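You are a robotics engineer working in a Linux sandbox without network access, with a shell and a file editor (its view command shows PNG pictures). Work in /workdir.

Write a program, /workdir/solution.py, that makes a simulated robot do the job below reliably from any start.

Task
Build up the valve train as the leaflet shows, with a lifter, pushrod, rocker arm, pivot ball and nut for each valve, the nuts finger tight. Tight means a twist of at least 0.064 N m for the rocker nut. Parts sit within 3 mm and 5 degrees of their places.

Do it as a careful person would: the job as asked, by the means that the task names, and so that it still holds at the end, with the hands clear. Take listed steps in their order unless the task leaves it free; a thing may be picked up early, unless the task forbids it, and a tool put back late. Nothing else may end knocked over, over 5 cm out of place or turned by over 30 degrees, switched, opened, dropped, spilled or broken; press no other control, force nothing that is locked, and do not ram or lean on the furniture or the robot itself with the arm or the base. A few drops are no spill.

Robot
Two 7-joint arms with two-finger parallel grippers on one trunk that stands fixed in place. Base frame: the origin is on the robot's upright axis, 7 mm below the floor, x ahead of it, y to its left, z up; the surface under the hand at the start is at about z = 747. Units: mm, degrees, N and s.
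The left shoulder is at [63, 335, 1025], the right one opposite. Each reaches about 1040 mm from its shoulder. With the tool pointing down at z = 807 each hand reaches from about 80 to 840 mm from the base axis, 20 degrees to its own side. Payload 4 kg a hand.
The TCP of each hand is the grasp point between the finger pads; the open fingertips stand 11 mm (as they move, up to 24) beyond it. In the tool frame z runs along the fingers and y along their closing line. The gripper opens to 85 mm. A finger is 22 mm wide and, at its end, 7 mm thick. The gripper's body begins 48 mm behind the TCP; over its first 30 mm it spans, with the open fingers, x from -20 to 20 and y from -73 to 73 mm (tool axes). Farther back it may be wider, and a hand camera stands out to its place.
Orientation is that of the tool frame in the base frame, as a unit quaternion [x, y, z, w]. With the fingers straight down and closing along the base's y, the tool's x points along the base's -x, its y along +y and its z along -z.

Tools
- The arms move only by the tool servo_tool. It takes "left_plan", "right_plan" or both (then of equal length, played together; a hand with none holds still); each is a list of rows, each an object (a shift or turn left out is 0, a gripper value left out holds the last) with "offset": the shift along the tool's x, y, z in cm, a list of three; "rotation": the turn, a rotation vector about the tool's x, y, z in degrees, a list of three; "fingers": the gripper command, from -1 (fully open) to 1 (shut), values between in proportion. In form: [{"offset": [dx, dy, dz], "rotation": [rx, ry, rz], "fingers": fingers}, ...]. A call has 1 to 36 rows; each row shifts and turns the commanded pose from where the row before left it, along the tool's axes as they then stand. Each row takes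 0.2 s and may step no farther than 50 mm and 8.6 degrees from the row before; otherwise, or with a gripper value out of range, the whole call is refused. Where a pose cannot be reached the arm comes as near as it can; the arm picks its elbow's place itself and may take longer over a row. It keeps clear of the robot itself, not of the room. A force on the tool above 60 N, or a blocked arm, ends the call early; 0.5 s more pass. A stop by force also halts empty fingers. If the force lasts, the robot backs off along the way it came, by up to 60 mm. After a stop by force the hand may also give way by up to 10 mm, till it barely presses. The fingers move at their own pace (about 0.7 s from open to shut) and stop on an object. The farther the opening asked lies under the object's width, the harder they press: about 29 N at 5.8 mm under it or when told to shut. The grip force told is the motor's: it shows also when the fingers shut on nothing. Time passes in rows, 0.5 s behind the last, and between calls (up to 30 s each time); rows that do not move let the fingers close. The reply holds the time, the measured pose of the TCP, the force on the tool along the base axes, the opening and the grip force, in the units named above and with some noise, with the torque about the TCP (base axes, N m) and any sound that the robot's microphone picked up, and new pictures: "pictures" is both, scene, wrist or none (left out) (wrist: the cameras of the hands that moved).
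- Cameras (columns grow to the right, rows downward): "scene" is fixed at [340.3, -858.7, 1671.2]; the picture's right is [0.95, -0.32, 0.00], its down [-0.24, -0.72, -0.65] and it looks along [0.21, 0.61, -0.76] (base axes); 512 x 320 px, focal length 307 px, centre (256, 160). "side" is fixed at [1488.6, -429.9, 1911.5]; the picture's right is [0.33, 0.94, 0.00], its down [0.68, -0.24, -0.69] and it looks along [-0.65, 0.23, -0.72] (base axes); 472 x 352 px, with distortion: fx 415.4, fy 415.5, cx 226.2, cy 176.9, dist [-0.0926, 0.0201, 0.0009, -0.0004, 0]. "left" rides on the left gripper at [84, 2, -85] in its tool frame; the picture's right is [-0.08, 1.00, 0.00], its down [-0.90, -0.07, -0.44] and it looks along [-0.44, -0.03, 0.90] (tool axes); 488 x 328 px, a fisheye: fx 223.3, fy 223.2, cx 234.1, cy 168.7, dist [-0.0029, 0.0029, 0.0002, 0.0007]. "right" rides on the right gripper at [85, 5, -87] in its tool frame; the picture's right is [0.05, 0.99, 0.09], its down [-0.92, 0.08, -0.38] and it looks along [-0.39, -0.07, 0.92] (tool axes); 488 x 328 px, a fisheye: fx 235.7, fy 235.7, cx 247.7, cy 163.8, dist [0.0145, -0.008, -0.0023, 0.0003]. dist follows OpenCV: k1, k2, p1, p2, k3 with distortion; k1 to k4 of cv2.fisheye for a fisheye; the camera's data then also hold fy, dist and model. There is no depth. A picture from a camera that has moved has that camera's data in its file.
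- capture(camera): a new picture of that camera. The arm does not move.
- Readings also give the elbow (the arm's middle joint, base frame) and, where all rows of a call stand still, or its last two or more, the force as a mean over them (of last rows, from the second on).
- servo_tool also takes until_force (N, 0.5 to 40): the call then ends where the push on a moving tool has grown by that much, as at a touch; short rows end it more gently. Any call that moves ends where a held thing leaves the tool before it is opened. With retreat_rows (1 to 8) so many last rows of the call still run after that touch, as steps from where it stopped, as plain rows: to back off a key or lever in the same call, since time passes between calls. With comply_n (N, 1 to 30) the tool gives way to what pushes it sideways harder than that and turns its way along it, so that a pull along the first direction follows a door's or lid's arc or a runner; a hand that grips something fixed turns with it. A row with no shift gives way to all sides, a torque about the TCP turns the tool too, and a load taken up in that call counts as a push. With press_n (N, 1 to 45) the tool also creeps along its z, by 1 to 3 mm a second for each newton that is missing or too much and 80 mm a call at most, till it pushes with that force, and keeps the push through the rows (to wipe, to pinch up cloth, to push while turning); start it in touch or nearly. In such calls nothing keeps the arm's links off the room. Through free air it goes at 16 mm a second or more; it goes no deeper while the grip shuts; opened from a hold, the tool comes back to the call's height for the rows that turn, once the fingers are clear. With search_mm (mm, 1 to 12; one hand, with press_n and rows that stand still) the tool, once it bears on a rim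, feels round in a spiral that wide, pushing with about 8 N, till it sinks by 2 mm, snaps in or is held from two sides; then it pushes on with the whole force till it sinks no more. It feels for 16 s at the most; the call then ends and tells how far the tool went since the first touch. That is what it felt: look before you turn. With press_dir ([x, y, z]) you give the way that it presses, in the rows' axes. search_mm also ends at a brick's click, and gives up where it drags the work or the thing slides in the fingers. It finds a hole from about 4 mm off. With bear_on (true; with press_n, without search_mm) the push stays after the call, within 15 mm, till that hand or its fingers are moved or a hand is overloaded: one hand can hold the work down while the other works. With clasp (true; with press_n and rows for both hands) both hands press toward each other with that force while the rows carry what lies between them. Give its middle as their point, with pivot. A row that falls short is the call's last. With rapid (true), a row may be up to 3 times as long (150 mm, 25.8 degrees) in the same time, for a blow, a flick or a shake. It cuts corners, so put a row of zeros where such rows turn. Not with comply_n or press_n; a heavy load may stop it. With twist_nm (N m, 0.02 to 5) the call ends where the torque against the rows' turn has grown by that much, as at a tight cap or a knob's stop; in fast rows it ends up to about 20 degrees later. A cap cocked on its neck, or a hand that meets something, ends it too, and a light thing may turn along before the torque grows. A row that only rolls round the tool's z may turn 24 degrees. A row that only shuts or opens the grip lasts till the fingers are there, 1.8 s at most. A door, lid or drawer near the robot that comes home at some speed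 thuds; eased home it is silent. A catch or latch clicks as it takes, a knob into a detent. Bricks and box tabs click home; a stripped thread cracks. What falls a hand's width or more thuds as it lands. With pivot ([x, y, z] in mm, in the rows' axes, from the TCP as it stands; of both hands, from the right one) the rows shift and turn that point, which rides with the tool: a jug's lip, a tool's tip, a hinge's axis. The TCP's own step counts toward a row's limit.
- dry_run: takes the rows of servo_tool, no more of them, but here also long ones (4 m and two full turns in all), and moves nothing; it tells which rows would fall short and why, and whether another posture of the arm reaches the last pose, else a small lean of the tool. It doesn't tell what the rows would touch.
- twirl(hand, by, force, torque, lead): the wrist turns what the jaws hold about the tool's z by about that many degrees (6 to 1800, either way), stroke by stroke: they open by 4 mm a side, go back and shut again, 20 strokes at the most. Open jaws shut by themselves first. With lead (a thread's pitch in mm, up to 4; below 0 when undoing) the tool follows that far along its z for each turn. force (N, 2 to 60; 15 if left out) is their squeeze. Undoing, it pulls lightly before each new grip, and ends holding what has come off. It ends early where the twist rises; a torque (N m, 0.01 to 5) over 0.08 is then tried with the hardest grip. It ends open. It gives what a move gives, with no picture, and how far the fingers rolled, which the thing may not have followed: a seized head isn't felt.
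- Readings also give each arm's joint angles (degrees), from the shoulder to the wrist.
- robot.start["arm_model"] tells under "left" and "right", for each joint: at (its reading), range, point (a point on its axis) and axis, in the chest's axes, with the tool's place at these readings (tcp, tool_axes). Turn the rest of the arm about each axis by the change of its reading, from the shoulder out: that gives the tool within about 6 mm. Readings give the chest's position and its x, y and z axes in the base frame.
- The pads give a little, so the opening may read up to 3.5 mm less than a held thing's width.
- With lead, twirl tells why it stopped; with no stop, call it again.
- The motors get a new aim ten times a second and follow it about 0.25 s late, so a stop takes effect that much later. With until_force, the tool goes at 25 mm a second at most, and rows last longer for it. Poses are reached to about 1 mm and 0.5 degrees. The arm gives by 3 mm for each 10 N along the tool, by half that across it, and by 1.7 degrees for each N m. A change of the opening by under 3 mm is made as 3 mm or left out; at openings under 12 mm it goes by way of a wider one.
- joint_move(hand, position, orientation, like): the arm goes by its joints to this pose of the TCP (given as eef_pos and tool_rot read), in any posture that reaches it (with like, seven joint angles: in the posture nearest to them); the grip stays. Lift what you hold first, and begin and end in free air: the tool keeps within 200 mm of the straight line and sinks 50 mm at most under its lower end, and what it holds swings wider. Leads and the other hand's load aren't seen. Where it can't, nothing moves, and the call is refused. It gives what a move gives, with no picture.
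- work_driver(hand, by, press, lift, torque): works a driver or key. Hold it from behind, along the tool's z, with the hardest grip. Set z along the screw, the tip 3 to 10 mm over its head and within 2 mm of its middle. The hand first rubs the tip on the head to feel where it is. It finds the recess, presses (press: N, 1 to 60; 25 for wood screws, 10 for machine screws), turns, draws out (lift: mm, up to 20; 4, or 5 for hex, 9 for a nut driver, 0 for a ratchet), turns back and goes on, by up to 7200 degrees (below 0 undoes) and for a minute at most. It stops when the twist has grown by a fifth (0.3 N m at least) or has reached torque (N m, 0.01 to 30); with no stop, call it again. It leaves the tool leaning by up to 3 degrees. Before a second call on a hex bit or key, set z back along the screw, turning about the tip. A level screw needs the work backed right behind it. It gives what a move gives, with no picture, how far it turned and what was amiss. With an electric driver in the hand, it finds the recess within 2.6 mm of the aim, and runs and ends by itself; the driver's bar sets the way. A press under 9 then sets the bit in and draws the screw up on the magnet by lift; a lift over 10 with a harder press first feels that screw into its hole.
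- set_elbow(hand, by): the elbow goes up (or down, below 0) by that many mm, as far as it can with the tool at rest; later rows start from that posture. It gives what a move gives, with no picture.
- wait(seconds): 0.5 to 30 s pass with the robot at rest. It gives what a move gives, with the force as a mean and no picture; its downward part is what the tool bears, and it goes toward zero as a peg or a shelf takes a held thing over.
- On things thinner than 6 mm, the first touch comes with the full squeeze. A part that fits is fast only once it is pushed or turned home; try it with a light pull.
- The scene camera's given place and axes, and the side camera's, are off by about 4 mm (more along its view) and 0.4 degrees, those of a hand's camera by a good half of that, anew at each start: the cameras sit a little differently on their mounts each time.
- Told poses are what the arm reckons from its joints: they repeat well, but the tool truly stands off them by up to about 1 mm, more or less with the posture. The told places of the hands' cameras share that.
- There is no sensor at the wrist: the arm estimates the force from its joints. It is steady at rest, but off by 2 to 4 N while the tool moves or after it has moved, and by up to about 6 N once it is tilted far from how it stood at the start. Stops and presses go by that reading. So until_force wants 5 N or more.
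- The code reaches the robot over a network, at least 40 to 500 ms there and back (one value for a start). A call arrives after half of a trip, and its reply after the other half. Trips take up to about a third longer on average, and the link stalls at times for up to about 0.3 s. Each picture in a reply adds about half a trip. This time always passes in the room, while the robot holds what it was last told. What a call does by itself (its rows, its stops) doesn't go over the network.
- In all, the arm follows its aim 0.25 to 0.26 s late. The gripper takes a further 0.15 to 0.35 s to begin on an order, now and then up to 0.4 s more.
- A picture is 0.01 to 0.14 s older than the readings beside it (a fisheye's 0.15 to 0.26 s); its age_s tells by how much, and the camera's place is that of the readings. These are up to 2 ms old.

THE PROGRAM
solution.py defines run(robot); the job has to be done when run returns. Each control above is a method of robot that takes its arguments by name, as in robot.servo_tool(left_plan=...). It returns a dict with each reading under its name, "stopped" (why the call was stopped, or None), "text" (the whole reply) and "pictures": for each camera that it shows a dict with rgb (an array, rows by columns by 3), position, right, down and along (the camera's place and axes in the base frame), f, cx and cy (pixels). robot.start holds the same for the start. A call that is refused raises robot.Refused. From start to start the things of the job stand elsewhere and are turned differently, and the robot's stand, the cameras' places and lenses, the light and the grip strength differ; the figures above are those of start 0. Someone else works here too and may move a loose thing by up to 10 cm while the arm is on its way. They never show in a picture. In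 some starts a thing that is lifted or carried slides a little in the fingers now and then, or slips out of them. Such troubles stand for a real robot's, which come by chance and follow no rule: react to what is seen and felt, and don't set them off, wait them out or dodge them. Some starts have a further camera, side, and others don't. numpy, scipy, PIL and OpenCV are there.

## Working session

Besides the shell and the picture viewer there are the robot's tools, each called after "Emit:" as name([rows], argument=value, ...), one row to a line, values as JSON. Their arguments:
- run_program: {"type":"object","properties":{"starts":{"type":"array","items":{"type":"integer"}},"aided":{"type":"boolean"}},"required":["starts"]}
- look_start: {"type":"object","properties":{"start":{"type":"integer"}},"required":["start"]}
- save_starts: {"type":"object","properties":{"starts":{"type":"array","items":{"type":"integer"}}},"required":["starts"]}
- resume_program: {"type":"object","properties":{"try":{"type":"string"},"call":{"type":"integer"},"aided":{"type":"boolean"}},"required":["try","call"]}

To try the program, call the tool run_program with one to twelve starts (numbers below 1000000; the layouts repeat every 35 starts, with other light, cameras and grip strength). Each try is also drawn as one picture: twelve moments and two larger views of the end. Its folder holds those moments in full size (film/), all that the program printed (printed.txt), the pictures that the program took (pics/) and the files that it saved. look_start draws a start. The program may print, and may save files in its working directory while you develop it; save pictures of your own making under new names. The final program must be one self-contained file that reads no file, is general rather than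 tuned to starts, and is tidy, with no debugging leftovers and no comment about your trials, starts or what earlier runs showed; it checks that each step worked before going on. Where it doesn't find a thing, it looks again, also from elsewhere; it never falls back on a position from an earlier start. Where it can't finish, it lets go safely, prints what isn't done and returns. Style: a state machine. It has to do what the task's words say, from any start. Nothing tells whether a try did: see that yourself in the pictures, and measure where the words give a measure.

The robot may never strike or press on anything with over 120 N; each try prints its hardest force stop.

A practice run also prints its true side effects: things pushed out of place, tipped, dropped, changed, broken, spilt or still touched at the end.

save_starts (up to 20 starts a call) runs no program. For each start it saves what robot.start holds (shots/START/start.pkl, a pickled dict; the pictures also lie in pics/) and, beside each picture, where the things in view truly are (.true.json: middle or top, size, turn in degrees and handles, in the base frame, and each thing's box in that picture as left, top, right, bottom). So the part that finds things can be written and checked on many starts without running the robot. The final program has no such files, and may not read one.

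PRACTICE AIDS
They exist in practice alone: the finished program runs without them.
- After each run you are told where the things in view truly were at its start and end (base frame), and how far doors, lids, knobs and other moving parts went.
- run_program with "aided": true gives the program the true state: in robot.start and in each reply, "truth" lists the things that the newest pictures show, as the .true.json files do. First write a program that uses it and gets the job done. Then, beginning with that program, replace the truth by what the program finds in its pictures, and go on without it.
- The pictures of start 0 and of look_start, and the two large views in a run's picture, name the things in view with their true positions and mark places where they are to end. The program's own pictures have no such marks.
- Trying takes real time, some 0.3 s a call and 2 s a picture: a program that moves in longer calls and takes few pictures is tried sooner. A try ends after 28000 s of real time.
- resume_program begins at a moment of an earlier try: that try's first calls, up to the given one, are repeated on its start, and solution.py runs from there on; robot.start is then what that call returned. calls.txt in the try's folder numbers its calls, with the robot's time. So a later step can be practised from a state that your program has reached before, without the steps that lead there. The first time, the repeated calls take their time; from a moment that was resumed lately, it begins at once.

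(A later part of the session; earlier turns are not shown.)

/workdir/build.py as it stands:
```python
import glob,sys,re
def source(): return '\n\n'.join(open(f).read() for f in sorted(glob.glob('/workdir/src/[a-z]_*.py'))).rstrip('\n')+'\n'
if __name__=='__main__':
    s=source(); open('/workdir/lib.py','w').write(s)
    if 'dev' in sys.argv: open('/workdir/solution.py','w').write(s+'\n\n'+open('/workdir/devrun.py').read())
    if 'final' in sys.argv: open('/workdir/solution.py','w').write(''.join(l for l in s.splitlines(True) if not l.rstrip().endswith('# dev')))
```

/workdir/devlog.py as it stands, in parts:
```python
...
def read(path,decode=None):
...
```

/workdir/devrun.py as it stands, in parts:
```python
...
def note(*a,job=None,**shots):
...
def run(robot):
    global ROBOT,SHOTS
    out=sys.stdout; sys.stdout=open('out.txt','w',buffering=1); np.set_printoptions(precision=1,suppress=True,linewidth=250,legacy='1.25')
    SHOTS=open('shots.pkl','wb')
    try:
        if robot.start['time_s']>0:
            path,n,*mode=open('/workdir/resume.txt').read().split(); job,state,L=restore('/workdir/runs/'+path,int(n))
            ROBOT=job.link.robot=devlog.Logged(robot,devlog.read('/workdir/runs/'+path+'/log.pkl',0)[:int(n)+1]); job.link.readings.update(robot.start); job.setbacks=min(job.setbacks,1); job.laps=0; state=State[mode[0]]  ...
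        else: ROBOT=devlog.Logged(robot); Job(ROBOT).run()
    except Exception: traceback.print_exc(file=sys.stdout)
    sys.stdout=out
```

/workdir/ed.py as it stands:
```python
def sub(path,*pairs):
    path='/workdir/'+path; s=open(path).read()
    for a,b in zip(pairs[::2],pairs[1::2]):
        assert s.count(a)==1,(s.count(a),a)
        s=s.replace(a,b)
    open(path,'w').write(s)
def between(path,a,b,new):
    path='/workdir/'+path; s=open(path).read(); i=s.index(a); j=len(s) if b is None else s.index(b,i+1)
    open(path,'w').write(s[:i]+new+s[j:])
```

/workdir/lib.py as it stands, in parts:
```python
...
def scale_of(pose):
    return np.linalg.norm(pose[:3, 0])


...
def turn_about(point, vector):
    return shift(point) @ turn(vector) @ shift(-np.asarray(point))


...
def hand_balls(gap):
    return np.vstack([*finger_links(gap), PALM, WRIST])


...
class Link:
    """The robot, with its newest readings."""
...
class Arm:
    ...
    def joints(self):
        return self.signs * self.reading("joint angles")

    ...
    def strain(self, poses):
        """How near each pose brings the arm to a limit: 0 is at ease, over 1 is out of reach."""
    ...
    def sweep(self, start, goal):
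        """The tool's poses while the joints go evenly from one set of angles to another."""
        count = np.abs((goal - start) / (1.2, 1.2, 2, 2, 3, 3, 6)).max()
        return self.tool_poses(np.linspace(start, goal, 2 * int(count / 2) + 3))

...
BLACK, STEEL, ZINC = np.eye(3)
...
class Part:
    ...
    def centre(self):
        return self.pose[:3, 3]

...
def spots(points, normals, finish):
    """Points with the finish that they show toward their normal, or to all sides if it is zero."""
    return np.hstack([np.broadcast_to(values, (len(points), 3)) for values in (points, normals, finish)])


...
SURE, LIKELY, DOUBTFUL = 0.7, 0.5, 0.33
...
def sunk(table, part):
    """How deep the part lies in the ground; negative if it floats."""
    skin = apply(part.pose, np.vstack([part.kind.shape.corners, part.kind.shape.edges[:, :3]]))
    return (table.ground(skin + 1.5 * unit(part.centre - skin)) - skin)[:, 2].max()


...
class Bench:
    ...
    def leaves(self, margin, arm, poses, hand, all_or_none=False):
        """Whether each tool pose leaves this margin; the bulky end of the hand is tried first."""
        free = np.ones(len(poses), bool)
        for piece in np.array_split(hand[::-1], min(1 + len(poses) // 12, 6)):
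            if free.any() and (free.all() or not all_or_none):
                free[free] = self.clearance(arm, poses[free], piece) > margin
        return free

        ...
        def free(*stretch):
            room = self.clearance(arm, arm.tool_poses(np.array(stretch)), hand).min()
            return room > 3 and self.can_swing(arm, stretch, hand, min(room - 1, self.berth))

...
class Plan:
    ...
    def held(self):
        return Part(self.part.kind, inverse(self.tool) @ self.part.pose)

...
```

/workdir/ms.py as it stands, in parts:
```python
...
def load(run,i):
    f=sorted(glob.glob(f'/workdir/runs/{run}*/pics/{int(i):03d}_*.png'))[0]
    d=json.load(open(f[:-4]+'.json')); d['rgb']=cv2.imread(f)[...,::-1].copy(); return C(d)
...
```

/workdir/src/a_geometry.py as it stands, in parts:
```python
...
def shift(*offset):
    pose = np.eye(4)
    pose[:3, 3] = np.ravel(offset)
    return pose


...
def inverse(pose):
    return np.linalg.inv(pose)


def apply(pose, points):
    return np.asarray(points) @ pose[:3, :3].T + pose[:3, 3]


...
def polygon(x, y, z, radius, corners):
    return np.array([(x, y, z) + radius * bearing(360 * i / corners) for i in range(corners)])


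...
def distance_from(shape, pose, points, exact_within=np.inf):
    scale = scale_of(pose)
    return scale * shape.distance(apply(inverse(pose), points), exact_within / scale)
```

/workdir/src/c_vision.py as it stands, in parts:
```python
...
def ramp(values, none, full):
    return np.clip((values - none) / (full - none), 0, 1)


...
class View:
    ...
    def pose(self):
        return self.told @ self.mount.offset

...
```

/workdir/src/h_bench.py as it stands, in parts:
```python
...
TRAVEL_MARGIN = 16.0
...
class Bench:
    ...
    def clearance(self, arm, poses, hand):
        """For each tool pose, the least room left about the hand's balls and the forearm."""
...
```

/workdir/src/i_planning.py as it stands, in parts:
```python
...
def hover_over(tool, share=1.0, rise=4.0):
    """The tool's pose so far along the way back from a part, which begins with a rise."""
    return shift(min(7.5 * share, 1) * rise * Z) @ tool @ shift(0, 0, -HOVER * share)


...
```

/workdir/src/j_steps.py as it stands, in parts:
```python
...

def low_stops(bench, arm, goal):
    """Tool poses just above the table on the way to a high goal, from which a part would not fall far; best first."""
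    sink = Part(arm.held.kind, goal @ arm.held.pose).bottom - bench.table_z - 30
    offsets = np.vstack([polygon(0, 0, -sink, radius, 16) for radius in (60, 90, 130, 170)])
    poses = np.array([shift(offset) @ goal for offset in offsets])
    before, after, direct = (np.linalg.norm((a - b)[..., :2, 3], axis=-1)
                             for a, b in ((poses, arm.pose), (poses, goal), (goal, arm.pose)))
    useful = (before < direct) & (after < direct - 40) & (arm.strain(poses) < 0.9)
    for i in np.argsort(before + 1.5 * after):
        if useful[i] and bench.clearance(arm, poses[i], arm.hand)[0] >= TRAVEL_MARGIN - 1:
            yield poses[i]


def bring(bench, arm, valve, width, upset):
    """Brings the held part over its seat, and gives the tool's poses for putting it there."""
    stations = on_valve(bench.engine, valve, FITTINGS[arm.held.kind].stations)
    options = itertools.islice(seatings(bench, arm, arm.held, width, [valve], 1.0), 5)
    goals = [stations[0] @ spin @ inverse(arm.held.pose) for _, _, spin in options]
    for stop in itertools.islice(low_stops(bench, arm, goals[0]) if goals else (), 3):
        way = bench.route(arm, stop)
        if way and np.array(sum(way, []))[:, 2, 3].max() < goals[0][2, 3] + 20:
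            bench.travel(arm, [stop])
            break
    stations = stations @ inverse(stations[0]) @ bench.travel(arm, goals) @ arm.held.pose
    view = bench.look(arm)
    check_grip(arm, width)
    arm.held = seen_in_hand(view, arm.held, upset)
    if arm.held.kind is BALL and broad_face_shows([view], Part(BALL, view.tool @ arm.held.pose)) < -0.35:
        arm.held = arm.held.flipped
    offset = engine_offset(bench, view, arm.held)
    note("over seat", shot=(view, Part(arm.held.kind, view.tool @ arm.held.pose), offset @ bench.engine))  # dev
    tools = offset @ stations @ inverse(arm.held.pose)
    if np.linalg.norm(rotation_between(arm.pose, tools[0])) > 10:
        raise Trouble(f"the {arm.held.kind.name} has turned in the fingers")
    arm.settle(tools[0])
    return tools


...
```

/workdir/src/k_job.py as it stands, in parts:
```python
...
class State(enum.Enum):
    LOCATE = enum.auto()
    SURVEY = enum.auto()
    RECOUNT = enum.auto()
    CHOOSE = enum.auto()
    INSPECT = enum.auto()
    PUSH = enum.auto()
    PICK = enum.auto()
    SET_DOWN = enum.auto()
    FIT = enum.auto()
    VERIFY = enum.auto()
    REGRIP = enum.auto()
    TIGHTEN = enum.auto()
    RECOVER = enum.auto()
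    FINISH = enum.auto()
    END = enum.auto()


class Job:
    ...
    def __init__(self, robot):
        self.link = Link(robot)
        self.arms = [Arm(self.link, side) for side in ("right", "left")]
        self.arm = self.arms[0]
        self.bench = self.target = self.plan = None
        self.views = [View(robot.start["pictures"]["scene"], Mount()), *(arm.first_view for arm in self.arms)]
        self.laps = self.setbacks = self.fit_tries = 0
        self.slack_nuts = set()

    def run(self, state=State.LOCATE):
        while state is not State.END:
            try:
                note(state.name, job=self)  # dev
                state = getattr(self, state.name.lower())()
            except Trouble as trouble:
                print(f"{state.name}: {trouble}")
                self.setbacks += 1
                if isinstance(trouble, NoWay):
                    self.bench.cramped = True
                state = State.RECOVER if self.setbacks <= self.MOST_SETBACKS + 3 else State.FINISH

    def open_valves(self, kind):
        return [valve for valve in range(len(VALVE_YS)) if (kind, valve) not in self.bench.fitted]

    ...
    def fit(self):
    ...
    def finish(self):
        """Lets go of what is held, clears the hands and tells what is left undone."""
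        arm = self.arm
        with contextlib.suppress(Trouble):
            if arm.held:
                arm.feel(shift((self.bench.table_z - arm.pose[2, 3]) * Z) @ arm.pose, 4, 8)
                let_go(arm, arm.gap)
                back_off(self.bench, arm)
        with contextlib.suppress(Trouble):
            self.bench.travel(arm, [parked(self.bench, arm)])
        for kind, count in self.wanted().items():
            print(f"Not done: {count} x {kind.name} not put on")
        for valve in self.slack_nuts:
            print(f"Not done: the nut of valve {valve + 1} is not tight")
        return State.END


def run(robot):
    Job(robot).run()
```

```bash
cd /workdir && cat t69.py; cat src/h_bench.py
```

```text
"""risk of planned carries"""
from dv import *
import collections
rng=np.random.default_rng(0); U=np.sort(np.exp(.6*rng.normal(size=20000))*np.cos(rng.uniform(0,np.pi,20000)))
def poff(inset,h,k): return 1-np.searchsorted(U,inset/(np.interp(h,(0,45,85,400),(10,30,85,130))*(.5 if k in(BALL,NUT) else 1)+35*(k is PUSHROD)))/len(U)
out=collections.defaultdict(list); im=np.full((2*330,1300,3),255,np.uint8)
class Done(Exception): pass
for d in sorted(glob.glob('/workdir/runs/02[67]_start*')):
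    R=[r for r in records(d) if r['tag']=='state' and r['state']=='FIT' and r['held'][0] in(0,1)]
    L=devlog.read(d+'/log.pkl',1); RR=records(d); devlog_read,rec=devlog.read,lib.records; devlog.read=lambda *a:L; lib.records=lambda p:RR
    for r in R:
        job,_,_=restore(d,r['n'],'FIT'); b,arm=job.bench,job.arm; t=time.time(); P=[arm.pose]
        def put(p): job.link.readings.update({arm.side+'_eef_pos':p[:3,3],arm.side+'_tool_rot':Rotation.from_matrix(p[:3,:3]).as_quat(),arm.side+'_joint angles':arm.signs*arm.postures(p)[2][0]})
        def move(*gs,**k):
            for g in gs: P.extend(glide(P[-1],g,10)); put(g)
        def swing(g): P.extend(arm.sweep(*arm.postures([P[-1],g])[2])); put(g); return True
        def look(): raise Done
        arm.move,arm.swing,arm.look=move,swing,look
        try: bring(b,arm,job.plan.valve,job.plan.width,False)
        except Done: pass
        except Trouble: continue
        C=(np.array(P)@arm.held.pose)[:,:3,3]; B=np.array([Part(arm.held.kind,p@arm.held.pose).bottom-b.table_z for p in P]); D=np.r_[np.linalg.norm(np.diff(C,axis=0),axis=1),0]
        top=b.table.top; loc=apply(inverse(top[1]),C); inset=(top[0].high[:2]-np.abs(loc[:,:2])).min(1); pr=poff(inset,B,arm.held.kind)
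        out[arm.held.kind.name].append((B.max(),np.average(B,weights=D),100*np.average(pr,weights=D),pr@D,D.sum(),time.time()-t))
        q=apply(inverse(rigid(b.engine)),C); o=KINDS.index(arm.held.kind)
        for a,c,p_,h0,h1 in zip(q,q[1:],pr,B,B[1:]):
            col=(0,0,255) if p_>.05 else (0,160,0) if h0<55 else (170,170,170); x0=o*650+325; y0=300
            cv2.line(im,(int(x0-a[1]*.55),int(y0-(a[0]+250)*.55)),(int(x0-c[1]*.55),int(y0-(c[0]+250)*.55)),col,1); cv2.line(im,(x0-320,y0),(x0+320,y0),(0,0,0),1)
            cv2.line(im,(int(x0-a[1]*.55),int(640-h0*.55)),(int(x0-c[1]*.55),int(640-h1*.55)),col,1)
    devlog.read,lib.records=devlog_read,rec
cv2.imwrite('v/a.png',im)
for k,v in out.items(): a=np.array(v); print(k,len(a),'top, height, risk%, risk*len, len, cpu',a.mean(0))
# ---------------------------------------------------------------------------- free room

TRAVEL_MARGIN = 16.0
UNSURVEYED = Shape([box((-2000, 2000), (-2000, 2000), (0, 260))])
TRUNK = Shape([box((-50, 170), (-460, 460), (650, 760)), post(0, 0, 45, (760, 2000)),
               post(60, 330, 60, (760, 1090)), post(60, -330, 60, (760, 1090))])


class Bench:
    """What is known of the work and of the things about it."""

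    def __init__(self, engine):
        self.engine = engine
        self.table = None
        self.loose, self.hunches, self.fitted = [], [], {}
        self.fingerprints = []
        self.cramped = False

    @property
    def table_z(self):
        return self.engine[2, 3]

    @property
    def berth(self):
        """The room that a swing of the arm has to leave."""
        return TRAVEL_MARGIN - (7 if self.cramped else 3)

    def solids(self):
        fixtures = self.table.screens if self.table else [(UNSURVEYED, self.engine)]
        parts = [*self.loose, *self.fitted.values()]
        return fixtures + [(part.kind.shape, part.pose) for part in parts]

    def unfitted(self, parts):
        """The best of these parts that take up neither one another's room nor that of a fitted part."""
        return sift(part for part in parts if not any(map(part.overlaps, self.fitted.values())))

    def room(self, centres, radii):
        """The free room about each ball, exact up to the travel margin; when cramped, with less berth for clutter."""
        room, reach = centres[:, 2] - self.table_z, radii + TRAVEL_MARGIN
        low, high = centres.min(0) - reach.max(), centres.max(0) + reach.max()
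        for shape, pose in [(TRUNK, np.eye(4)), *self.solids()] + ([self.table.clutter] if self.table else []):
            corners = apply(pose, box(*zip(shape.low, shape.high)))
            if (corners.min(0) < high).all() and (corners.max(0) > low).all():
                near = np.maximum(corners.min(0) - centres, centres - corners.max(0)).max(1) < reach
                spare = 8 * (self.cramped and isinstance(shape, Relief))
                room[near] = np.minimum(room[near], distance_from(shape, pose, centres[near], reach[near]) + spare)
        return np.minimum(room - radii, TRAVEL_MARGIN)

    def clearance(self, arm, poses, hand):
        """For each tool pose, the least room left about the hand's balls and the forearm."""
        poses = np.reshape(poses, (-1, 4, 4))
        if len(poses) > 500:
            return np.concatenate([self.clearance(arm, half, hand) for half in np.array_split(poses, 2)])
        elbow, wrist, _ = arm.postures(poses)
        forearm = wrist[:, None] + np.linspace(0.15, 1, 6)[:, None] * (elbow - wrist)[:, None]
        centres = np.concatenate([hand[:, :3] @ poses[:, :3, :3].swapaxes(1, 2) + poses[:, None, :3, 3], forearm], 1)
        radii = np.tile(np.concatenate([hand[:, 3], np.full(6, 55.0)]), len(poses))
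        return self.room(centres.reshape(-1, 3), radii).reshape(len(poses), -1).min(1)

    def drop(self, tool, gap):
        """How far the fingertips stand above the ground."""
        tips = apply(tool, box((-11, 0, 11), (-gap / 2 - 6.5, -gap / 2, gap / 2, gap / 2 + 6.5), (tip_reach(gap),)))
        return (tips - self.table.ground(tips))[:, 2].min()

    def leaves(self, margin, arm, poses, hand, all_or_none=False):
        """Whether each tool pose leaves this margin; the bulky end of the hand is tried first."""
        free = np.ones(len(poses), bool)
        for piece in np.array_split(hand[::-1], min(1 + len(poses) // 12, 6)):
            if free.any() and (free.all() or not all_or_none):
                free[free] = self.clearance(arm, poses[free], piece) > margin
        return free

    def can_glide(self, arm, start, goal, hand, margin):
        poses = glide(start, goal, 10, 4)
        return arm.can_glide(poses) and self.clearance(arm, poses, hand).min() >= margin

    def climb(self, arm, pose, level, hand):
        """The corners of a free way from a tool pose to open air at a level; None if there is none."""
        outward = unit(self.engine[:3, 0]) * np.sign(apply(inverse(self.engine), pose[:3, 3])[0])
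        for porch in pose, pose @ shift(-40 * Z), pose @ shift(-90 * Z), shift(60 * outward) @ pose:
            top = arm.drawn_in(shift(0, 0, level - porch[2, 3]) @ porch) if level > porch[2, 3] else porch
            at_pose, at_porch, at_top = self.clearance(arm, [pose, porch, top], hand) - 1
            if (at_top > self.berth and self.can_glide(arm, pose, porch, hand, min(at_pose, 4))
                    and self.can_glide(arm, porch, top, hand, min(at_porch, 8))):
                return [pose, porch, top]
        return None

    def can_swing(self, arm, joints, hand, margin):
        return all(self.leaves(margin, arm, arm.sweep(a, b), hand, all_or_none=True).all()
                   for a, b in zip(joints, joints[1:]))

    def keeps_over_table(self, arm, joints):
        """Whether a swing carries the held part hardly nearer to the table's edge than it is at either end."""
        poses = np.concatenate([arm.sweep(a, b) for a, b in zip(joints, joints[1:])]) @ arm.held.pose
        beyond = distance_from(*self.table.top, poses[:, :3, 3] * (1, 1, 0) + self.table_z * Z)
        return beyond.max() < max(beyond[0], beyond[-1], -170) + 25

    def route(self, arm, goal, winding=False):
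        """A low free way to a tool pose, as the poses on its way up, across and down; None if there is none."""
        start, hand = arm.pose, arm.hand
        margin = min(*self.clearance(arm, [start, goal], hand) - 1, 8)
        if arm.miss(goal) < 60 and self.can_glide(arm, start, goal, hand, margin):
            return [goal], [], []
        ends, lowest = [(None, None)], min(start[2, 3], goal[2, 3])
        for level in *(lowest + np.arange(0, 90, 10 if arm.held else 30)), *np.arange(lowest + 90, self.table_z + 600, 30):
            ends.append([self.climb(arm, pose, level, hand) or lower for pose, lower in zip((start, goal), ends[-1])])
            ways = [(up, down, []) for up, down in ends[-1:] if up and down]
            if level > max(start[2, 3], goal[2, 3]) + 30:
                ways += [(up, down, vias) for up, down in ends[-3:-2] if up and down
                         for vias in arm.detours(up[-1], down[-1])]
            for up, down, vias in ways:
                joints = arm.postures([up[-1], *vias, down[-1]])[2]
                fitting_way = winding or not arm.held or self.keeps_over_table(arm, joints)
                if fitting_way and self.can_swing(arm, joints, hand, self.berth):
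                    return up[1:], [*vias, down[-1]], down[-2::-1]
        up, down = (way or [pose] for way, pose in zip(ends[-1], (start, goal)))
        across = winding and self.wander(arm, up[-1], down[-1], hand)
        return (up[1:], across, down[-2::-1]) if across else None

    def wander(self, arm, start, goal, hand):
        """The poses of a winding way by the joints, grown at random from both its ends; None if none is found."""
        def free(*stretch):
            room = self.clearance(arm, arm.tool_poses(np.array(stretch)), hand).min()
            return room > 3 and self.can_swing(arm, stretch, hand, min(room - 1, self.berth))

        random, trees = np.random.default_rng(0), [[[joints]] for joints in arm.postures([start, goal])[2]]
        for tree in trees * 150:
            spread = random.uniform(0.2, 1.2) * np.array([12, 12, 0, 18, 18, 18, 35])
            pose = arm.tool_poses(random.normal(tree[random.integers(len(tree))][-1:], spread))
            if arm.strain(pose)[0] > 0.95 or self.clearance(arm, pose, hand)[0] < self.berth:
                continue
            joints, ways = arm.postures(pose)[2][0], []
            for branches in trees:
                nearest = min(branches, key=lambda branch: np.linalg.norm(branch[-1] - joints))
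                if free(nearest[-1], joints):
                    ways.append([*nearest, joints])
                    branches.append(ways[-1])
            if len(ways) == 2:
                return list(arm.tool_poses(np.array(ways[0][1:] + ways[1][-2::-1])))
        return None

    def travel(self, arm, goals):
        """Takes the tool to the first of these poses that a free way leads to, and gives that pose."""
        rounds = enumerate(itertools.tee(itertools.islice(goals, 5)))
        for winding, goal in ((winding, goal) for winding, choices in rounds for goal in choices):
            if way := self.route(arm, goal, winding):
                up, across, down = way
                arm.move(*up)
                for pose in across:
                    plain = arm.postures([arm.pose, pose])[2]
                    if not (self.can_swing(arm, [arm.joints, plain[1]], arm.hand, 6) and arm.swing(pose)):
                        arm.move(*arm.sweep(*arm.postures([arm.pose, pose])[2])[2:-1:2], pose)
                arm.move(*down)
                return goal
        raise NoWay(f"no free way for the {arm.side} hand")

    def vantages(self, arm, target, distance, sight, facing):
        """Tool poses from which the hand camera sees the target about along the line of sight, best first."""
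        lens = inverse(arm.camera @ turn(8 * X))
        leans = [(0, 0), *itertools.product((10, 20, 30, 42), range(0, 360, 30))]
        poses, costs = [], []
        for (tilt, around), farther in itertools.product(leans, (0, 50, 110)):
            eye = frame(target, Y, sight) @ turn(tilt * bearing(around)) @ shift(0, 0, -distance - farther)
            aims = apply(inverse(self.engine), np.vstack([polygon(*target, 10, 4), eye[:3, 3]]))
            cameras = eye @ spins(18)
            poses.append(cameras @ lens)
            costs.append(tilt + 0.4 * farther + 100 * ENGINE_BULK.hides(aims[:-1], aims[-1]).mean()
                         - 18 * cameras[:, :3, 1] @ facing)
        poses, costs = np.concatenate(poses), np.concatenate(costs)
        strain = arm.strain(poses)
        costs += 8 * strain + 0.05 * np.abs(arm.postures(poses)[2][:, 6] - arm.joints[6])
        for i in np.argsort(costs):
            if strain[i] < 0.9 and self.clearance(arm, poses[i], arm.hand)[0] >= TRAVEL_MARGIN - 1:
                yield poses[i]

    def look(self, arm):
        view = arm.look()
        view.screens = self.table.screens if self.table else []
        return view

    def look_at(self, arm, target, distance, sight=-Z, facing=0 * X):
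        self.travel(arm, self.vantages(arm, target, distance, sight, facing))
        return self.look(arm)
```

```bash
cd /workdir && sed -i "s/ and r\['held'\]\[0\] in(0,1)\]/]/; s#runs/02\[67\]_start#runs/030_start#; s/o=KINDS.index(arm.held.kind)/o=min(KINDS.index(arm.held.kind),2)\/\/2/" t69.py && cp -r src src_bak3 && time python t69.py && cp v/a.png v/before.png && python - <<'E'
from ed import *
between('src/j_steps.py','def low_stops','def bring','''def low_stops(bench, arm, goal):
    """Tool poses just above the table and well within its edges from which to rise to a high goal, best first."""
    sink = Part(arm.held.kind, goal @ arm.held.pose).bottom - bench.table_z - 30
    offsets = np.vstack([polygon(0, 0, -sink, radius, 16) for radius in (60, 90, 130, 170)])
    poses = np.array([arm.pose, *(shift(offset) @ goal for offset in offsets)])
    before, after = (np.linalg.norm((poses - end)[:, :2, 3], axis=1) for end in (arm.pose, goal))
    costs = before + 1.5 * after + 2 * np.maximum(200 - bench.within_edges(poses @ arm.held.pose), 0)
    useful = (costs < costs[0] + 0.3 * after[0] - 40) & (before > 0) & (arm.strain(poses) < 0.9)
    for i in np.argsort(costs):
        if useful[i] and bench.clearance(arm, poses[i], arm.hand)[0] >= TRAVEL_MARGIN - 1:
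            yield poses[i]


''')
sub('src/h_bench.py','''    def keeps_over_table(''','''    def within_edges(self, poses):
        """How far within the table's edges each pose lies."""
        top, placing = self.table.top
        return (top.high - np.abs(apply(inverse(placing), poses[:, :3, 3])))[:, :2].min(1)

    def keeps_over_table(''','''        poses = np.concatenate([arm.sweep(a, b) for a, b in zip(joints, joints[1:])]) @ arm.held.pose
        beyond = distance_from(*self.table.top, poses[:, :3, 3] * (1, 1, 0) + self.table_z * Z)
        return beyond.max() < max(beyond[0], beyond[-1], -170) + 25
''','''        poses = np.concatenate([arm.sweep(a, b) for a, b in zip(joints, joints[1:])])
        within = self.within_edges(poses @ arm.held.pose)
        return within.min() > min(within[0], within[-1], 170) - 25
''')
E
grep -n "self.top\|def find_top\|def table_top" -A0 src/*.py; grep -n "def distance_from" -A14 src/a_geometry.py
```

```text
lifter 49 top, height, risk%, risk*len, len, cpu [191.66 129.09   1.95  15.65 660.87   0.42]
pushrod 55 top, height, risk%, risk*len, len, cpu [160.44 103.11   4.66  26.17 539.04   0.31]
rocker arm 49 top, height, risk%, risk*len, len, cpu [277.82 156.14   2.58  17.   623.02   0.26]
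pivot ball 50 top, height, risk%, risk*len, len, cpu [278.58 154.98   0.49   2.4  546.02   0.28]
nut 45 top, height, risk%, risk*len, len, cpu [274.8  186.25   0.94   6.27 665.37   0.36]
src/e_ground.py:106:        self.top = Shape([box(*zip(-size / 2, size / 2), (-200, 200))]), engine @ middle
--
src/e_ground.py:108:        covered = (wood < 0.3).ravel() & (distance_from(*self.top, points) < 5)
--
src/e_ground.py:135:        plain = (distance_from(*self.top, points) < -15) & (distance_from(*self.clutter, points) > 12)
--
src/e_ground.py:144:        shape, pose = self.top
193:def distance_from(shape, pose, points, exact_within=np.inf):
194-    scale = scale_of(pose)
195-    return scale * shape.distance(apply(inverse(pose), points), exact_within / scale)
real	1m39.001s
user	2m4.332s
sys	0m0.695s
```

```bash
cd /workdir && diff -r src_bak3 src | head -60; sed -n 95,148p src/e_ground.py
```

```text
diff -r src_bak3/h_bench.py src/h_bench.py
91a92,96
>     def within_edges(self, poses):
>         """How far within the table's edges each pose lies."""
>         top, placing = self.table.top
>         return (top.high - np.abs(apply(inverse(placing), poses[:, :3, 3])))[:, :2].min(1)
> 
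94,96c99,101
<         poses = np.concatenate([arm.sweep(a, b) for a, b in zip(joints, joints[1:])]) @ arm.held.pose
<         beyond = distance_from(*self.table.top, poses[:, :3, 3] * (1, 1, 0) + self.table_z * Z)
<         return beyond.max() < max(beyond[0], beyond[-1], -170) + 25
---
>         poses = np.concatenate([arm.sweep(a, b) for a, b in zip(joints, joints[1:])])
>         within = self.within_edges(poses @ arm.held.pose)
>         return within.min() > min(within[0], within[-1], 170) - 25
diff -r src_bak3/j_steps.py src/j_steps.py
225c225
<     """Tool poses just above the table on the way to a high goal, from which a part would not fall far; best first."""
---
>     """Tool poses just above the table and well within its edges from which to rise to a high goal, best first."""
228,232c228,232
<     poses = np.array([shift(offset) @ goal for offset in offsets])
<     before, after, direct = (np.linalg.norm((a - b)[..., :2, 3], axis=-1)
<                              for a, b in ((poses, arm.pose), (poses, goal), (goal, arm.pose)))
<     useful = (before < direct) & (after < direct - 40) & (arm.strain(poses) < 0.9)
<     for i in np.argsort(before + 1.5 * after):
---
>     poses = np.array([arm.pose, *(shift(offset) @ goal for offset in offsets)])
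>     before, after = (np.linalg.norm((poses - end)[:, :2, 3], axis=1) for end in (arm.pose, goal))
>     costs = before + 1.5 * after + 2 * np.maximum(200 - bench.within_edges(poses @ arm.held.pose), 0)
>     useful = (costs < costs[0] + 0.3 * after[0] - 40) & (before > 0) & (arm.strain(poses) < 0.9)
>     for i in np.argsort(costs):
class Table:
    """The table top with the engine, the trays and the other things that stand on it."""

    def __init__(self, views, engine):
        self.engine = engine
        learn_wood(views, engine)
        self.trays = find_trays(views, engine)
        cells = TABLE_CELLS
        wood, tray = ground_votes(views, engine, cells + TRAY_TOP / 2 * Z)
        bare, = largest_patches(ndimage.binary_opening(wood + tray > 0.6, iterations=3), 1)
        middle, size = enclosing_rectangle(cells[bare])
        self.top = Shape([box(*zip(-size / 2, size / 2), (-200, 200))]), engine @ middle
        points = apply(engine, cells.reshape(-1, 3))
        covered = (wood < 0.3).ravel() & (distance_from(*self.top, points) < 5)
        for shape, pose in self.screens:
            covered &= distance_from(shape, pose, points, 15) > 12
        covered = ndimage.binary_opening(covered.reshape(wood.shape), np.ones((7, 7)))
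        self.clutter = Relief(views, engine, cells[::2, ::2], covered[::2, ::2]), engine

    @property
    def screens(self):
        return [(ENGINE, self.engine), *self.trays]

    @property
    def sleeves(self):
        return [foot for shape, pose in self.trays if shape is TRAYS[0] for foot in apply(pose, SLEEVES)]

    def ground(self, points):
        """The points, each moved up or down onto the table, a tray or the engine's foot."""
        result = np.array(points, float)
        result[:, 2] = self.engine[2, 3]
        decks = [(PLATE, self.engine), (SHELF, self.engine)]
        decks += [(np.column_stack([shape.low, [*shape.high[:2], TRAY_TOP]]), pose) for shape, pose in self.trays]
        for limits, pose in decks:
            (low, high), local = np.transpose(limits), apply(inverse(pose), points)
            result[((low < local) & (local < high))[:, :2].all(1), 2] = apply(pose, high)[2]
        return result

    def plain(self, points):
        """Whether each point on the ground is clear of the engine, the clutter, the table's edge and the trays' corners and labels."""
        plain = (distance_from(*self.top, points) < -15) & (distance_from(*self.clutter, points) > 12)
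        for shape, pose in self.trays:
            local = apply(inverse(pose), points)[:, :2]
            beyond = np.abs(local) - shape.high[:2]
            plain &= (np.linalg.norm(beyond, axis=1) > 6) & ((beyond.max(1) > 0) | (local[:, 0] > shape.low[0] + 25))
        return plain & (distance_from(ENGINE, self.engine, points, 5) > 4)

    def cells(self, step, inset=0.0):
        """Points all over the open ground."""
        shape, pose = self.top
        xs, ys = (np.arange(low + inset, high - inset, step) for low, high in zip(shape.low[:2], shape.high))
        points = self.ground(apply(pose, grid(xs, ys).reshape(-1, 3)))
        return points[(distance_from(*self.clutter, points) > -5)
                      & (distance_from(ENGINE_BULK, self.engine, points + 10 * Z, 5) > 4)]
```

```bash
cd /workdir && python - <<'E'
from ed import *
sub('src/h_bench.py','''        return (top.high - np.abs(apply(inverse(placing), poses[:, :3, 3])))[:, :2].min(1)''','''        return scale_of(placing) * (top.high - np.abs(apply(inverse(placing), poses[:, :3, 3])))[:, :2].min(1)''')
E
head -12 dv.py; python build.py dev; time python t69.py && python - <<'E'
import cv2,numpy as np
a,b=cv2.imread('/workdir/v/before.png'),cv2.imread('/workdir/v/a.png'); cv2.imwrite('/workdir/v/b.png',np.vstack([a[:320],b[:320]]))
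E
```

```text
"""dev helpers"""
import pickle,glob,json,time,sys,os
import build; open('/workdir/lib.py','w').write(build.source()+open('/workdir/devrun.py').read())
from lib import *
import lib
from mont import mont
np.set_printoptions(precision=2,suppress=True,linewidth=190)
def start(i): return pickle.load(open(f'/workdir/shots/{i}/start.pkl','rb'))
def draw(view,items,s=2,g=.7,centre=None,half=None,size=None):
    im=view.rgb[...,::-1]; o=np.zeros(2)
    im=im*(0.6+0.4*view.clear[...,None]).astype(np.float32)
    if centre is not None:
lifter 49 top, height, risk%, risk*len, len, cpu [192.66 129.48   1.86  15.51 677.82   0.39]
pushrod 55 top, height, risk%, risk*len, len, cpu [167.09 104.33   4.33  26.37 566.92   0.33]
rocker arm 49 top, height, risk%, risk*len, len, cpu [277.82 154.97   1.84  11.55 627.91   0.33]
pivot ball 50 top, height, risk%, risk*len, len, cpu [278.58 151.39   0.38   1.77 577.17   0.37]
nut 45 top, height, risk%, risk*len, len, cpu [274.8  184.54   0.89   6.04 695.85   0.51]
real	1m54.214s
user	2m25.466s
sys	0m0.767s
```

View /workdir/v/b.png

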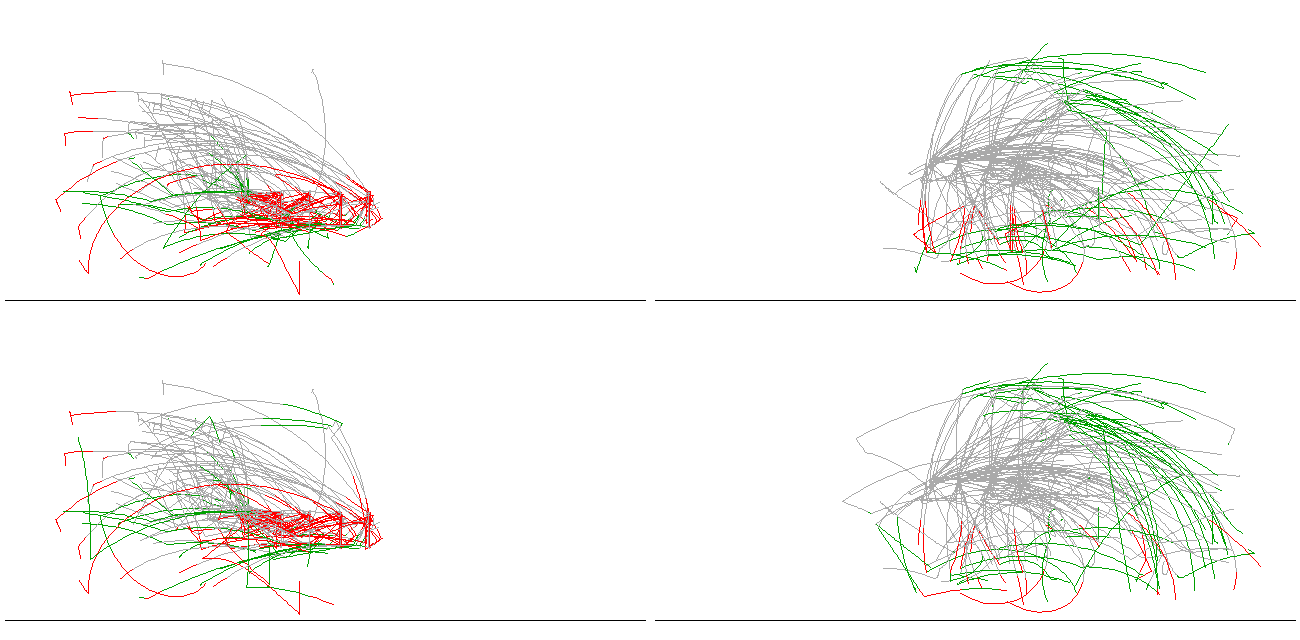

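```bash
cd /workdir && python - <<'E'
from ed import *
sub('src/h_bench.py','TRAVEL_MARGIN = 16.0','TRAVEL_MARGIN, EDGE_MARGIN = 16.0, 170.0','within[-1], 170) - 25','within[-1], EDGE_MARGIN) - 25')
sub('src/j_steps.py','np.maximum(200 - bench','np.maximum(EDGE_MARGIN - bench')
E
cat build.py; python build.py final && python -m py_compile solution.py && wc solution.py && awk 'length>120{print FILENAME": "FNR": "$0}' solution.py; python -m pyflakes solution.py 2>&1 | head; grep -n "#" solution.py | grep -v "# -----" | head -20; head -22 solution.py; grep -n "print(" solution.py
```

```text
import glob,sys,re
def source(): return '\n\n'.join(open(f).read() for f in sorted(glob.glob('/workdir/src/[a-z]_*.py'))).rstrip('\n')+'\n'
if __name__=='__main__':
    s=source(); open('/workdir/lib.py','w').write(s)
    if 'dev' in sys.argv: open('/workdir/solution.py','w').write(s+'\n\n'+open('/workdir/devrun.py').read())
    if 'final' in sys.argv: open('/workdir/solution.py','w').write(''.join(l for l in s.splitlines(True) if not l.rstrip().endswith('# dev')))
  2558  15402 123899 solution.py
solution.py: 355:         picture = {name: value / 2 if name in ("f", "fy", "cx", "cy") else value for name, value in self.picture.items()}
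solution.py: 372:         return np.stack([x * stretch * self.focal[0] + self.centre[0], y * stretch * self.focal[1] + self.centre[1]], -1)
solution.py: 423:         steel = ramp(np.hypot(np.minimum(redness - 0.05, 0.3 * redness), yellowness - 0.05), 0.45, 0.15) * ramp(darkness, 1.2, 0.7)
solution.py: 936:         """Whether each point on the ground is clear of the engine, the clutter, the table's edge and the trays' corners and labels."""
solution.py: 1073:              spots(9.75 * around + 2.5 * Z, around, STEEL), spots(9.3 * around - 1.5 * Z, unit(around - 0.4 * Z), STEEL),
solution.py: 1235:         return (fit.score + 0.04 * bool(flips) * fit.pose[2, 2] - 0.03 * max(sunk(table, fit) - 2, 0)) * explained ** 0.4
solution.py: 1241:     flips = {LIFTER: [(0, Y)], BALL: [(0, Y)], ROCKER: [(0, X), *itertools.product((0, -5.6), (Y, Z))]}.get(part.kind, [])
solution.py: 1268:     """How clearly the views show a pivot ball's top as a broad ring and its foot as a narrow one; negative if reversed."""
solution.py: 1366:     return Part(BALL, shift(offsets[raised.argmax()]) @ ball.pose, raised.max() if lead > 0.05 else DOUBTFUL + 0.05 * (1 + lead))
solution.py: 1535:         for level in *(lowest + np.arange(0, 90, 10 if arm.held else 30)), *np.arange(lowest + 90, self.table_z + 600, 30):
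solution.py: 1781:                 free[tried] = bench.leaves(room, arm, error @ hover_over(tools[batch[tried]], share), hand_balls(opening))
python3.13: No module named pyflakes
200:# The engine's frame lies on the table midway between the studs; x runs from bores to valves.
"""Builds up a four-valve train: lifters, pushrods, rocker arms, pivot balls and nuts.

Units are mm and degrees. A pose is a 4 x 4 matrix in the robot's base frame; the pose of a
thing also carries the common scale of the engine and its parts, which the cameras measure.
"""
import contextlib
import copy
import enum
import functools
import heapq
import itertools
from dataclasses import dataclass, replace

import cv2
import numpy as np
from scipy import ndimage
from scipy.spatial import ConvexHull
from scipy.spatial.transform import Rotation

# ---------------------------------------------------------------------------- geometry

X, Y, Z = np.eye(3)
2309:                print(f"{state.name}: {trouble}")
2475:        print(f"VERIFY: the {part.kind.name} does not show in its place")
2487:            print(f"REGRIP: {trouble}")
2551:            print(f"Not done: {count} x {kind.name} not put on")
2553:            print(f"Not done: the nut of valve {valve + 1} is not tight")
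```

```bash
cd /workdir && for n in 355 372 423 1073 1235 1241 1366 1535 1781; do sed -n "$((n-2)),$((n+1))p" solution.py; echo ...; done; python - <<'E'
import ast,re,collections
s=open('/workdir/solution.py').read(); t=ast.parse(s)
words=collections.Counter(re.findall(r'[A-Za-z_]\w*',s))
names=set()
for n in ast.walk(t):
    if isinstance(n,(ast.FunctionDef,ast.ClassDef)): names.add(n.name)
    if isinstance(n,ast.Name) and isinstance(n.ctx,ast.Store): names.add(n.id)
    if isinstance(n,ast.Attribute) and isinstance(n.ctx,ast.Store): names.add(n.attr)
    if isinstance(n,ast.alias): names.add(n.asname or n.name)
print('once:',[n for n in names if words[n]<2])
for f in ast.walk(t):
    if isinstance(f,ast.FunctionDef):
        st={n.id for n in ast.walk(f) if isinstance(n,ast.Name) and isinstance(n.ctx,ast.Store)}|{a.arg for a in f.args.args}
        ld={n.id for n in ast.walk(f) if isinstance(n,ast.Name) and isinstance(n.ctx,ast.Load)}
        if u:=st-ld-{'_','self'}: print(f.name,u)
print('note' in words,'inject' in words)
E
```

```text
    def halved(self):
        """The same view with half the resolution."""
        picture = {name: value / 2 if name in ("f", "fy", "cx", "cy") else value for name, value in self.picture.items()}
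        picture["rgb"] = cv2.resize(self.rgb, None, fx=0.5, fy=0.5, interpolation=cv2.INTER_AREA)
...
            bend = (bend + coefficient) * square
        stretch = ideal * (1 + bend) / radius
        return np.stack([x * stretch * self.focal[0] + self.centre[0], y * stretch * self.focal[1] + self.centre[1]], -1)

...
        darkness = np.float32(usual[2]) - brightness
        black = ramp(darkness, 0.6, 1.4)
        steel = ramp(np.hypot(np.minimum(redness - 0.05, 0.3 * redness), yellowness - 0.05), 0.45, 0.15) * ramp(darkness, 1.2, 0.7)
        zinc = ramp(np.abs(redness - 0.15), 0.4, 0.2) * ramp(yellowness, 0.2, 0.5) * ramp(darkness, 1.6, 1.1)
...
    around = polygon(0, 0, 0, 1, 8)
    marks = [spots(7.5 * around + top * Z, Z, STEEL), spots(6.4 * around - top * Z, -Z, STEEL),
             spots(9.75 * around + 2.5 * Z, around, STEEL), spots(9.3 * around - 1.5 * Z, unit(around - 0.4 * Z), STEEL),
             spots(top * Z - 2 * around, 0.75 * unit(around + Z), BLACK)]
...
    def merit(fit):
        explained = sum(len(fit.kind.shape.outline(apply(inverse(fit.pose), view.eye))[0]) for view in views)
        return (fit.score + 0.04 * bool(flips) * fit.pose[2, 2] - 0.03 * max(sunk(table, fit) - 2, 0)) * explained ** 0.4

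...
        return firm_up(views, Part(part.kind, shift(max(sunk(table, tilted), 0) * Z) @ tilted.pose))

    flips = {LIFTER: [(0, Y)], BALL: [(0, Y)], ROCKER: [(0, X), *itertools.product((0, -5.6), (Y, Z))]}.get(part.kind, [])
    flips = [turn_about(x * X, 180 * axis) for x, axis in flips]
...
    raised, flush = (likeness(views, BALL, ball.pose, offsets - depth * Z) for depth in (0, 8))
    lead = raised.max() - flush.max()
    return Part(BALL, shift(offsets[raised.argmax()]) @ ball.pose, raised.max() if lead > 0.05 else DOUBTFUL + 0.05 * (1 + lead))

...
            return [goal], [], []
        ends, lowest = [(None, None)], min(start[2, 3], goal[2, 3])
        for level in *(lowest + np.arange(0, 90, 10 if arm.held else 30)), *np.arange(lowest + 90, self.table_z + 600, 30):
            ends.append([self.climb(arm, pose, level, hand) or lower for pose, lower in zip((start, goal), ends[-1])])
...
            for opening, (error, share, room) in itertools.product(set(openings[batch]), trials):
                tried = free & (openings[batch] == opening)
                free[tried] = bench.leaves(room, arm, error @ hover_over(tools[batch[tried]], share), hand_balls(opening))
            yield from (Plan(totals[i], arm, part, tools[i], widths[i], openings[i]) for i in batch[free])
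...
once: ['locate', 'recount', 'choose', 'inspect', 'PAD_LENGTH', 'tighten', 'verify', 'recover', 'regrip', 'survey']
False False
```

```bash
cd /workdir && python - <<'E'
from ed import *
import glob
def anyf(a,b):
    f=[f for f in glob.glob('src/*.py') if a in open(f).read()]; assert len(f)==1,a; sub(f[0],a,b)
anyf('''        picture = {name: value / 2 if name in ("f", "fy", "cx", "cy") else value for name, value in self.picture.items()}
''','''        picture = {name: value / 2 if name in ("f", "fy", "cx", "cy") else value
                   for name, value in self.picture.items()}
''')
anyf('''        return np.stack([x * stretch * self.focal[0] + self.centre[0], y * stretch * self.focal[1] + self.centre[1]], -1)
''','''        return np.stack([x * stretch * self.focal[0] + self.centre[0],
                         y * stretch * self.focal[1] + self.centre[1]], -1)
''')
anyf('''        steel = ramp(np.hypot(np.minimum(redness - 0.05, 0.3 * redness), yellowness - 0.05), 0.45, 0.15) * ramp(darkness, 1.2, 0.7)
''','''        tint = np.hypot(np.minimum(redness - 0.05, 0.3 * redness), yellowness - 0.05)
        steel = ramp(tint, 0.45, 0.15) * ramp(darkness, 1.2, 0.7)
''')
anyf('''around, STEEL), spots(9.3 *''','''around, STEEL),
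             spots(9.3 *''')
anyf('''        return (fit.score + 0.04 * bool(flips) * fit.pose[2, 2] - 0.03 * max(sunk(table, fit) - 2, 0)) * explained ** 0.4
''','''        score = fit.score + 0.04 * bool(flips) * fit.pose[2, 2] - 0.03 * max(sunk(table, fit) - 2, 0)
        return score * explained ** 0.4
''')
anyf('''(Y, Z))]}.get(part.kind, [])
    flips = [turn_about(x * X, 180 * axis) for x, axis in flips]''','''(Y, Z))]}
    flips = [turn_about(x * X, 180 * axis) for x, axis in hinges.get(part.kind, [])]''')
anyf('''    flips = {LIFTER: [(0, Y)]''','''    hinges = {LIFTER: [(0, Y)]''')
anyf('''    return Part(BALL, shift(offsets[raised.argmax()]) @ ball.pose, raised.max() if lead > 0.05 else DOUBTFUL + 0.05 * (1 + lead))
''','''    score = raised.max() if lead > 0.05 else DOUBTFUL + 0.05 * (1 + lead)
    return Part(BALL, shift(offsets[raised.argmax()]) @ ball.pose, score)
''')
anyf('''        for level in *(lowest + np.arange(0, 90, 10 if arm.held else 30)), *np.arange(lowest + 90, self.table_z + 600, 30):
''','''        near_levels = lowest + np.arange(0, 90, 10 if arm.held else 30)
        for level in *near_levels, *np.arange(lowest + 90, self.table_z + 600, 30):
''')
anyf('''                free[tried] = bench.leaves(room, arm, error @ hover_over(tools[batch[tried]], share), hand_balls(opening))
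''','''                poses = error @ hover_over(tools[batch[tried]], share)
                free[tried] = bench.leaves(room, arm, poses, hand_balls(opening))
''')
anyf('''"""Whether each point on the ground is clear of the engine, the clutter, the table's edge and the trays' corners and labels."""''','''"""Whether each point is clear of the engine, the clutter, the edge and the trays' corners and labels."""''')
anyf('''"""How clearly the views show a pivot ball's top as a broad ring and its foot as a narrow one; negative if reversed."""''','''"""How clearly a pivot ball shows its top as a broad ring and its foot as a narrow one; negative if reversed."""''')
between('src/k_job.py','    def run(self, state','    def open_valves','''    def run(self):
        while self.state is not State.FINISH:
            try:
                note(self.state.name, job=self)  # dev
                self.state = getattr(self, self.state.name.lower())()
            except (Trouble, ValueError, IndexError) as trouble:
                print(f"{self.state.name}: {trouble}")
                note("trouble", "" if isinstance(trouble, Trouble) else traceback.format_exc())  # dev
                self.setbacks += 1
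                if isinstance(trouble, NoWay):
                    self.bench.cramped = True
                self.state = State.RECOVER if self.setbacks <= self.MOST_SETBACKS + 3 else State.FINISH
        note(self.state.name, job=self)  # dev
        self.finish()

''')
sub('src/k_job.py','''    END = enum.auto()
''','','''        return State.END
''','','''        self.link = Link(robot)
''','''        self.state = State.LOCATE
        self.link = Link(robot)
''')
sub('devrun.py','state=State[mode[0]] if mode else state; job.run(state)','job.state=State[mode[0]] if mode else state; job.run()')
E
grep -n "PAD_LENGTH" src/*; grep -n "valve" src/i_planning.py | cut -c1-140; grep -n "tint\b" src/c_vision.py | cut -c1-60; ls v | tr '\n' ' ' | cut -c1-600
```

```text
src/b_shapes.py:61:PAD_LENGTH = 37.5
9:    """How a kind of part is held and where it goes, for a valve at y = 0; makeshift pinches only serve to shift it."""
53:    """Which hand takes a part, how, and to which valve; with no valve it is only set down or pushed aside."""
60:    valve: int = None
76:def on_valve(engine, valve, pose):
77:    return engine @ shift(0, VALVE_YS[valve], 0) @ pose
118:def seatings(bench, arm, held, width, valves, margin=3.0):
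119:    """The ways in which a held part can go to a seat, as (cost, valve, the part's turn), best first."""
121:    choices = list(itertools.product(valves, ways.symmetries))
122:    tools = np.array([on_valve(bench.engine, valve, ways.stations) @ spin for valve, spin in choices])
173:def direct_plan(bench, arm, part, valves):
174:    """The cheapest way for this arm to take the part straight to one of the valves; None if there is none."""
182:            for extra, valve, _ in itertools.islice(seatings(bench, arm, plan.held, plan.width, valves), 1):
184:                    best = replace(plan, cost=plan.cost + extra, valve=valve)
116:        tint = np.hypot(np.minimum(redness - 0.05, 0.3 *
117:        steel = ramp(tint, 0.45, 0.15) * ramp(darkness, 
a.png b.png before.png c.png m0.png m1.png m2.png m3.png m4.png m5.png 
```

```bash
cd /workdir && sed -i '/^PAD_LENGTH = 37.5$/d' src/b_shapes.py && sed -n 57,63p src/b_shapes.py; ls runs | cut -c1-3 | uniq -c | tr -s ' \n' ' '; ls runs/001_start0/pics | tr '\n' ' ' | cut -c1-500; ls runs/002*/pics | grep -c png
```

```text
# ---------------------------------------------------------------------------- the gripper

OPEN = 85.0


def tip_reach(gap):
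 1 002 1 004 1 005 1 006 1 007 1 008 1 009 1 010 1 011 3 012 12 013 8 014 2 015 3 016 4 017 8 018 10 019 6 020 1 021 9 022 6 023 9 024 1 025 12 026 12 027 10 028 1 029 12 030 4ls: cannot access 'runs/001_start0/pics': No such file or directory
```

```bash
cd /workdir && cat > t71.py <<'E'
"""best pictures of the leaflet"""
import glob,json,sys,numpy as np,cv2
out=[]
for pat in sys.argv[1:]:
  for d in glob.glob('/workdir/runs/'+pat):
    best=[]
    for f in sorted(glob.glob(d+'/pics/*left*.png')+glob.glob(d+'/pics/*right*.png'))[:40]:
        im=cv2.imread(f); h=cv2.cvtColor(im,cv2.COLOR_BGR2HSV)
        try: j=json.load(open(f[:-4]+'.json'))
        except Exception: continue
        if j['position'][0]<380: continue
        m=((h[...,1]<45)&(h[...,2]>150))[20:220,110:380]; e=cv2.Canny(im,80,160)[20:220,110:380]>0
        best.append(((cv2.dilate(m.astype(np.uint8),np.ones((5,5)))&e).sum(),f))
    if best: out.append(max(best)[1])
print(out); ims=[cv2.resize(cv2.imread(f)[:260,70:420],None,fx=2,fy=2,interpolation=cv2.INTER_CUBIC) for f in out[:2]]; cv2.imwrite('/workdir/v/a.png',np.hstack(ims))
E
python t71.py '002*' '004*'
```

```text
['/workdir/runs/004_start0/pics/004_left.png']
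```

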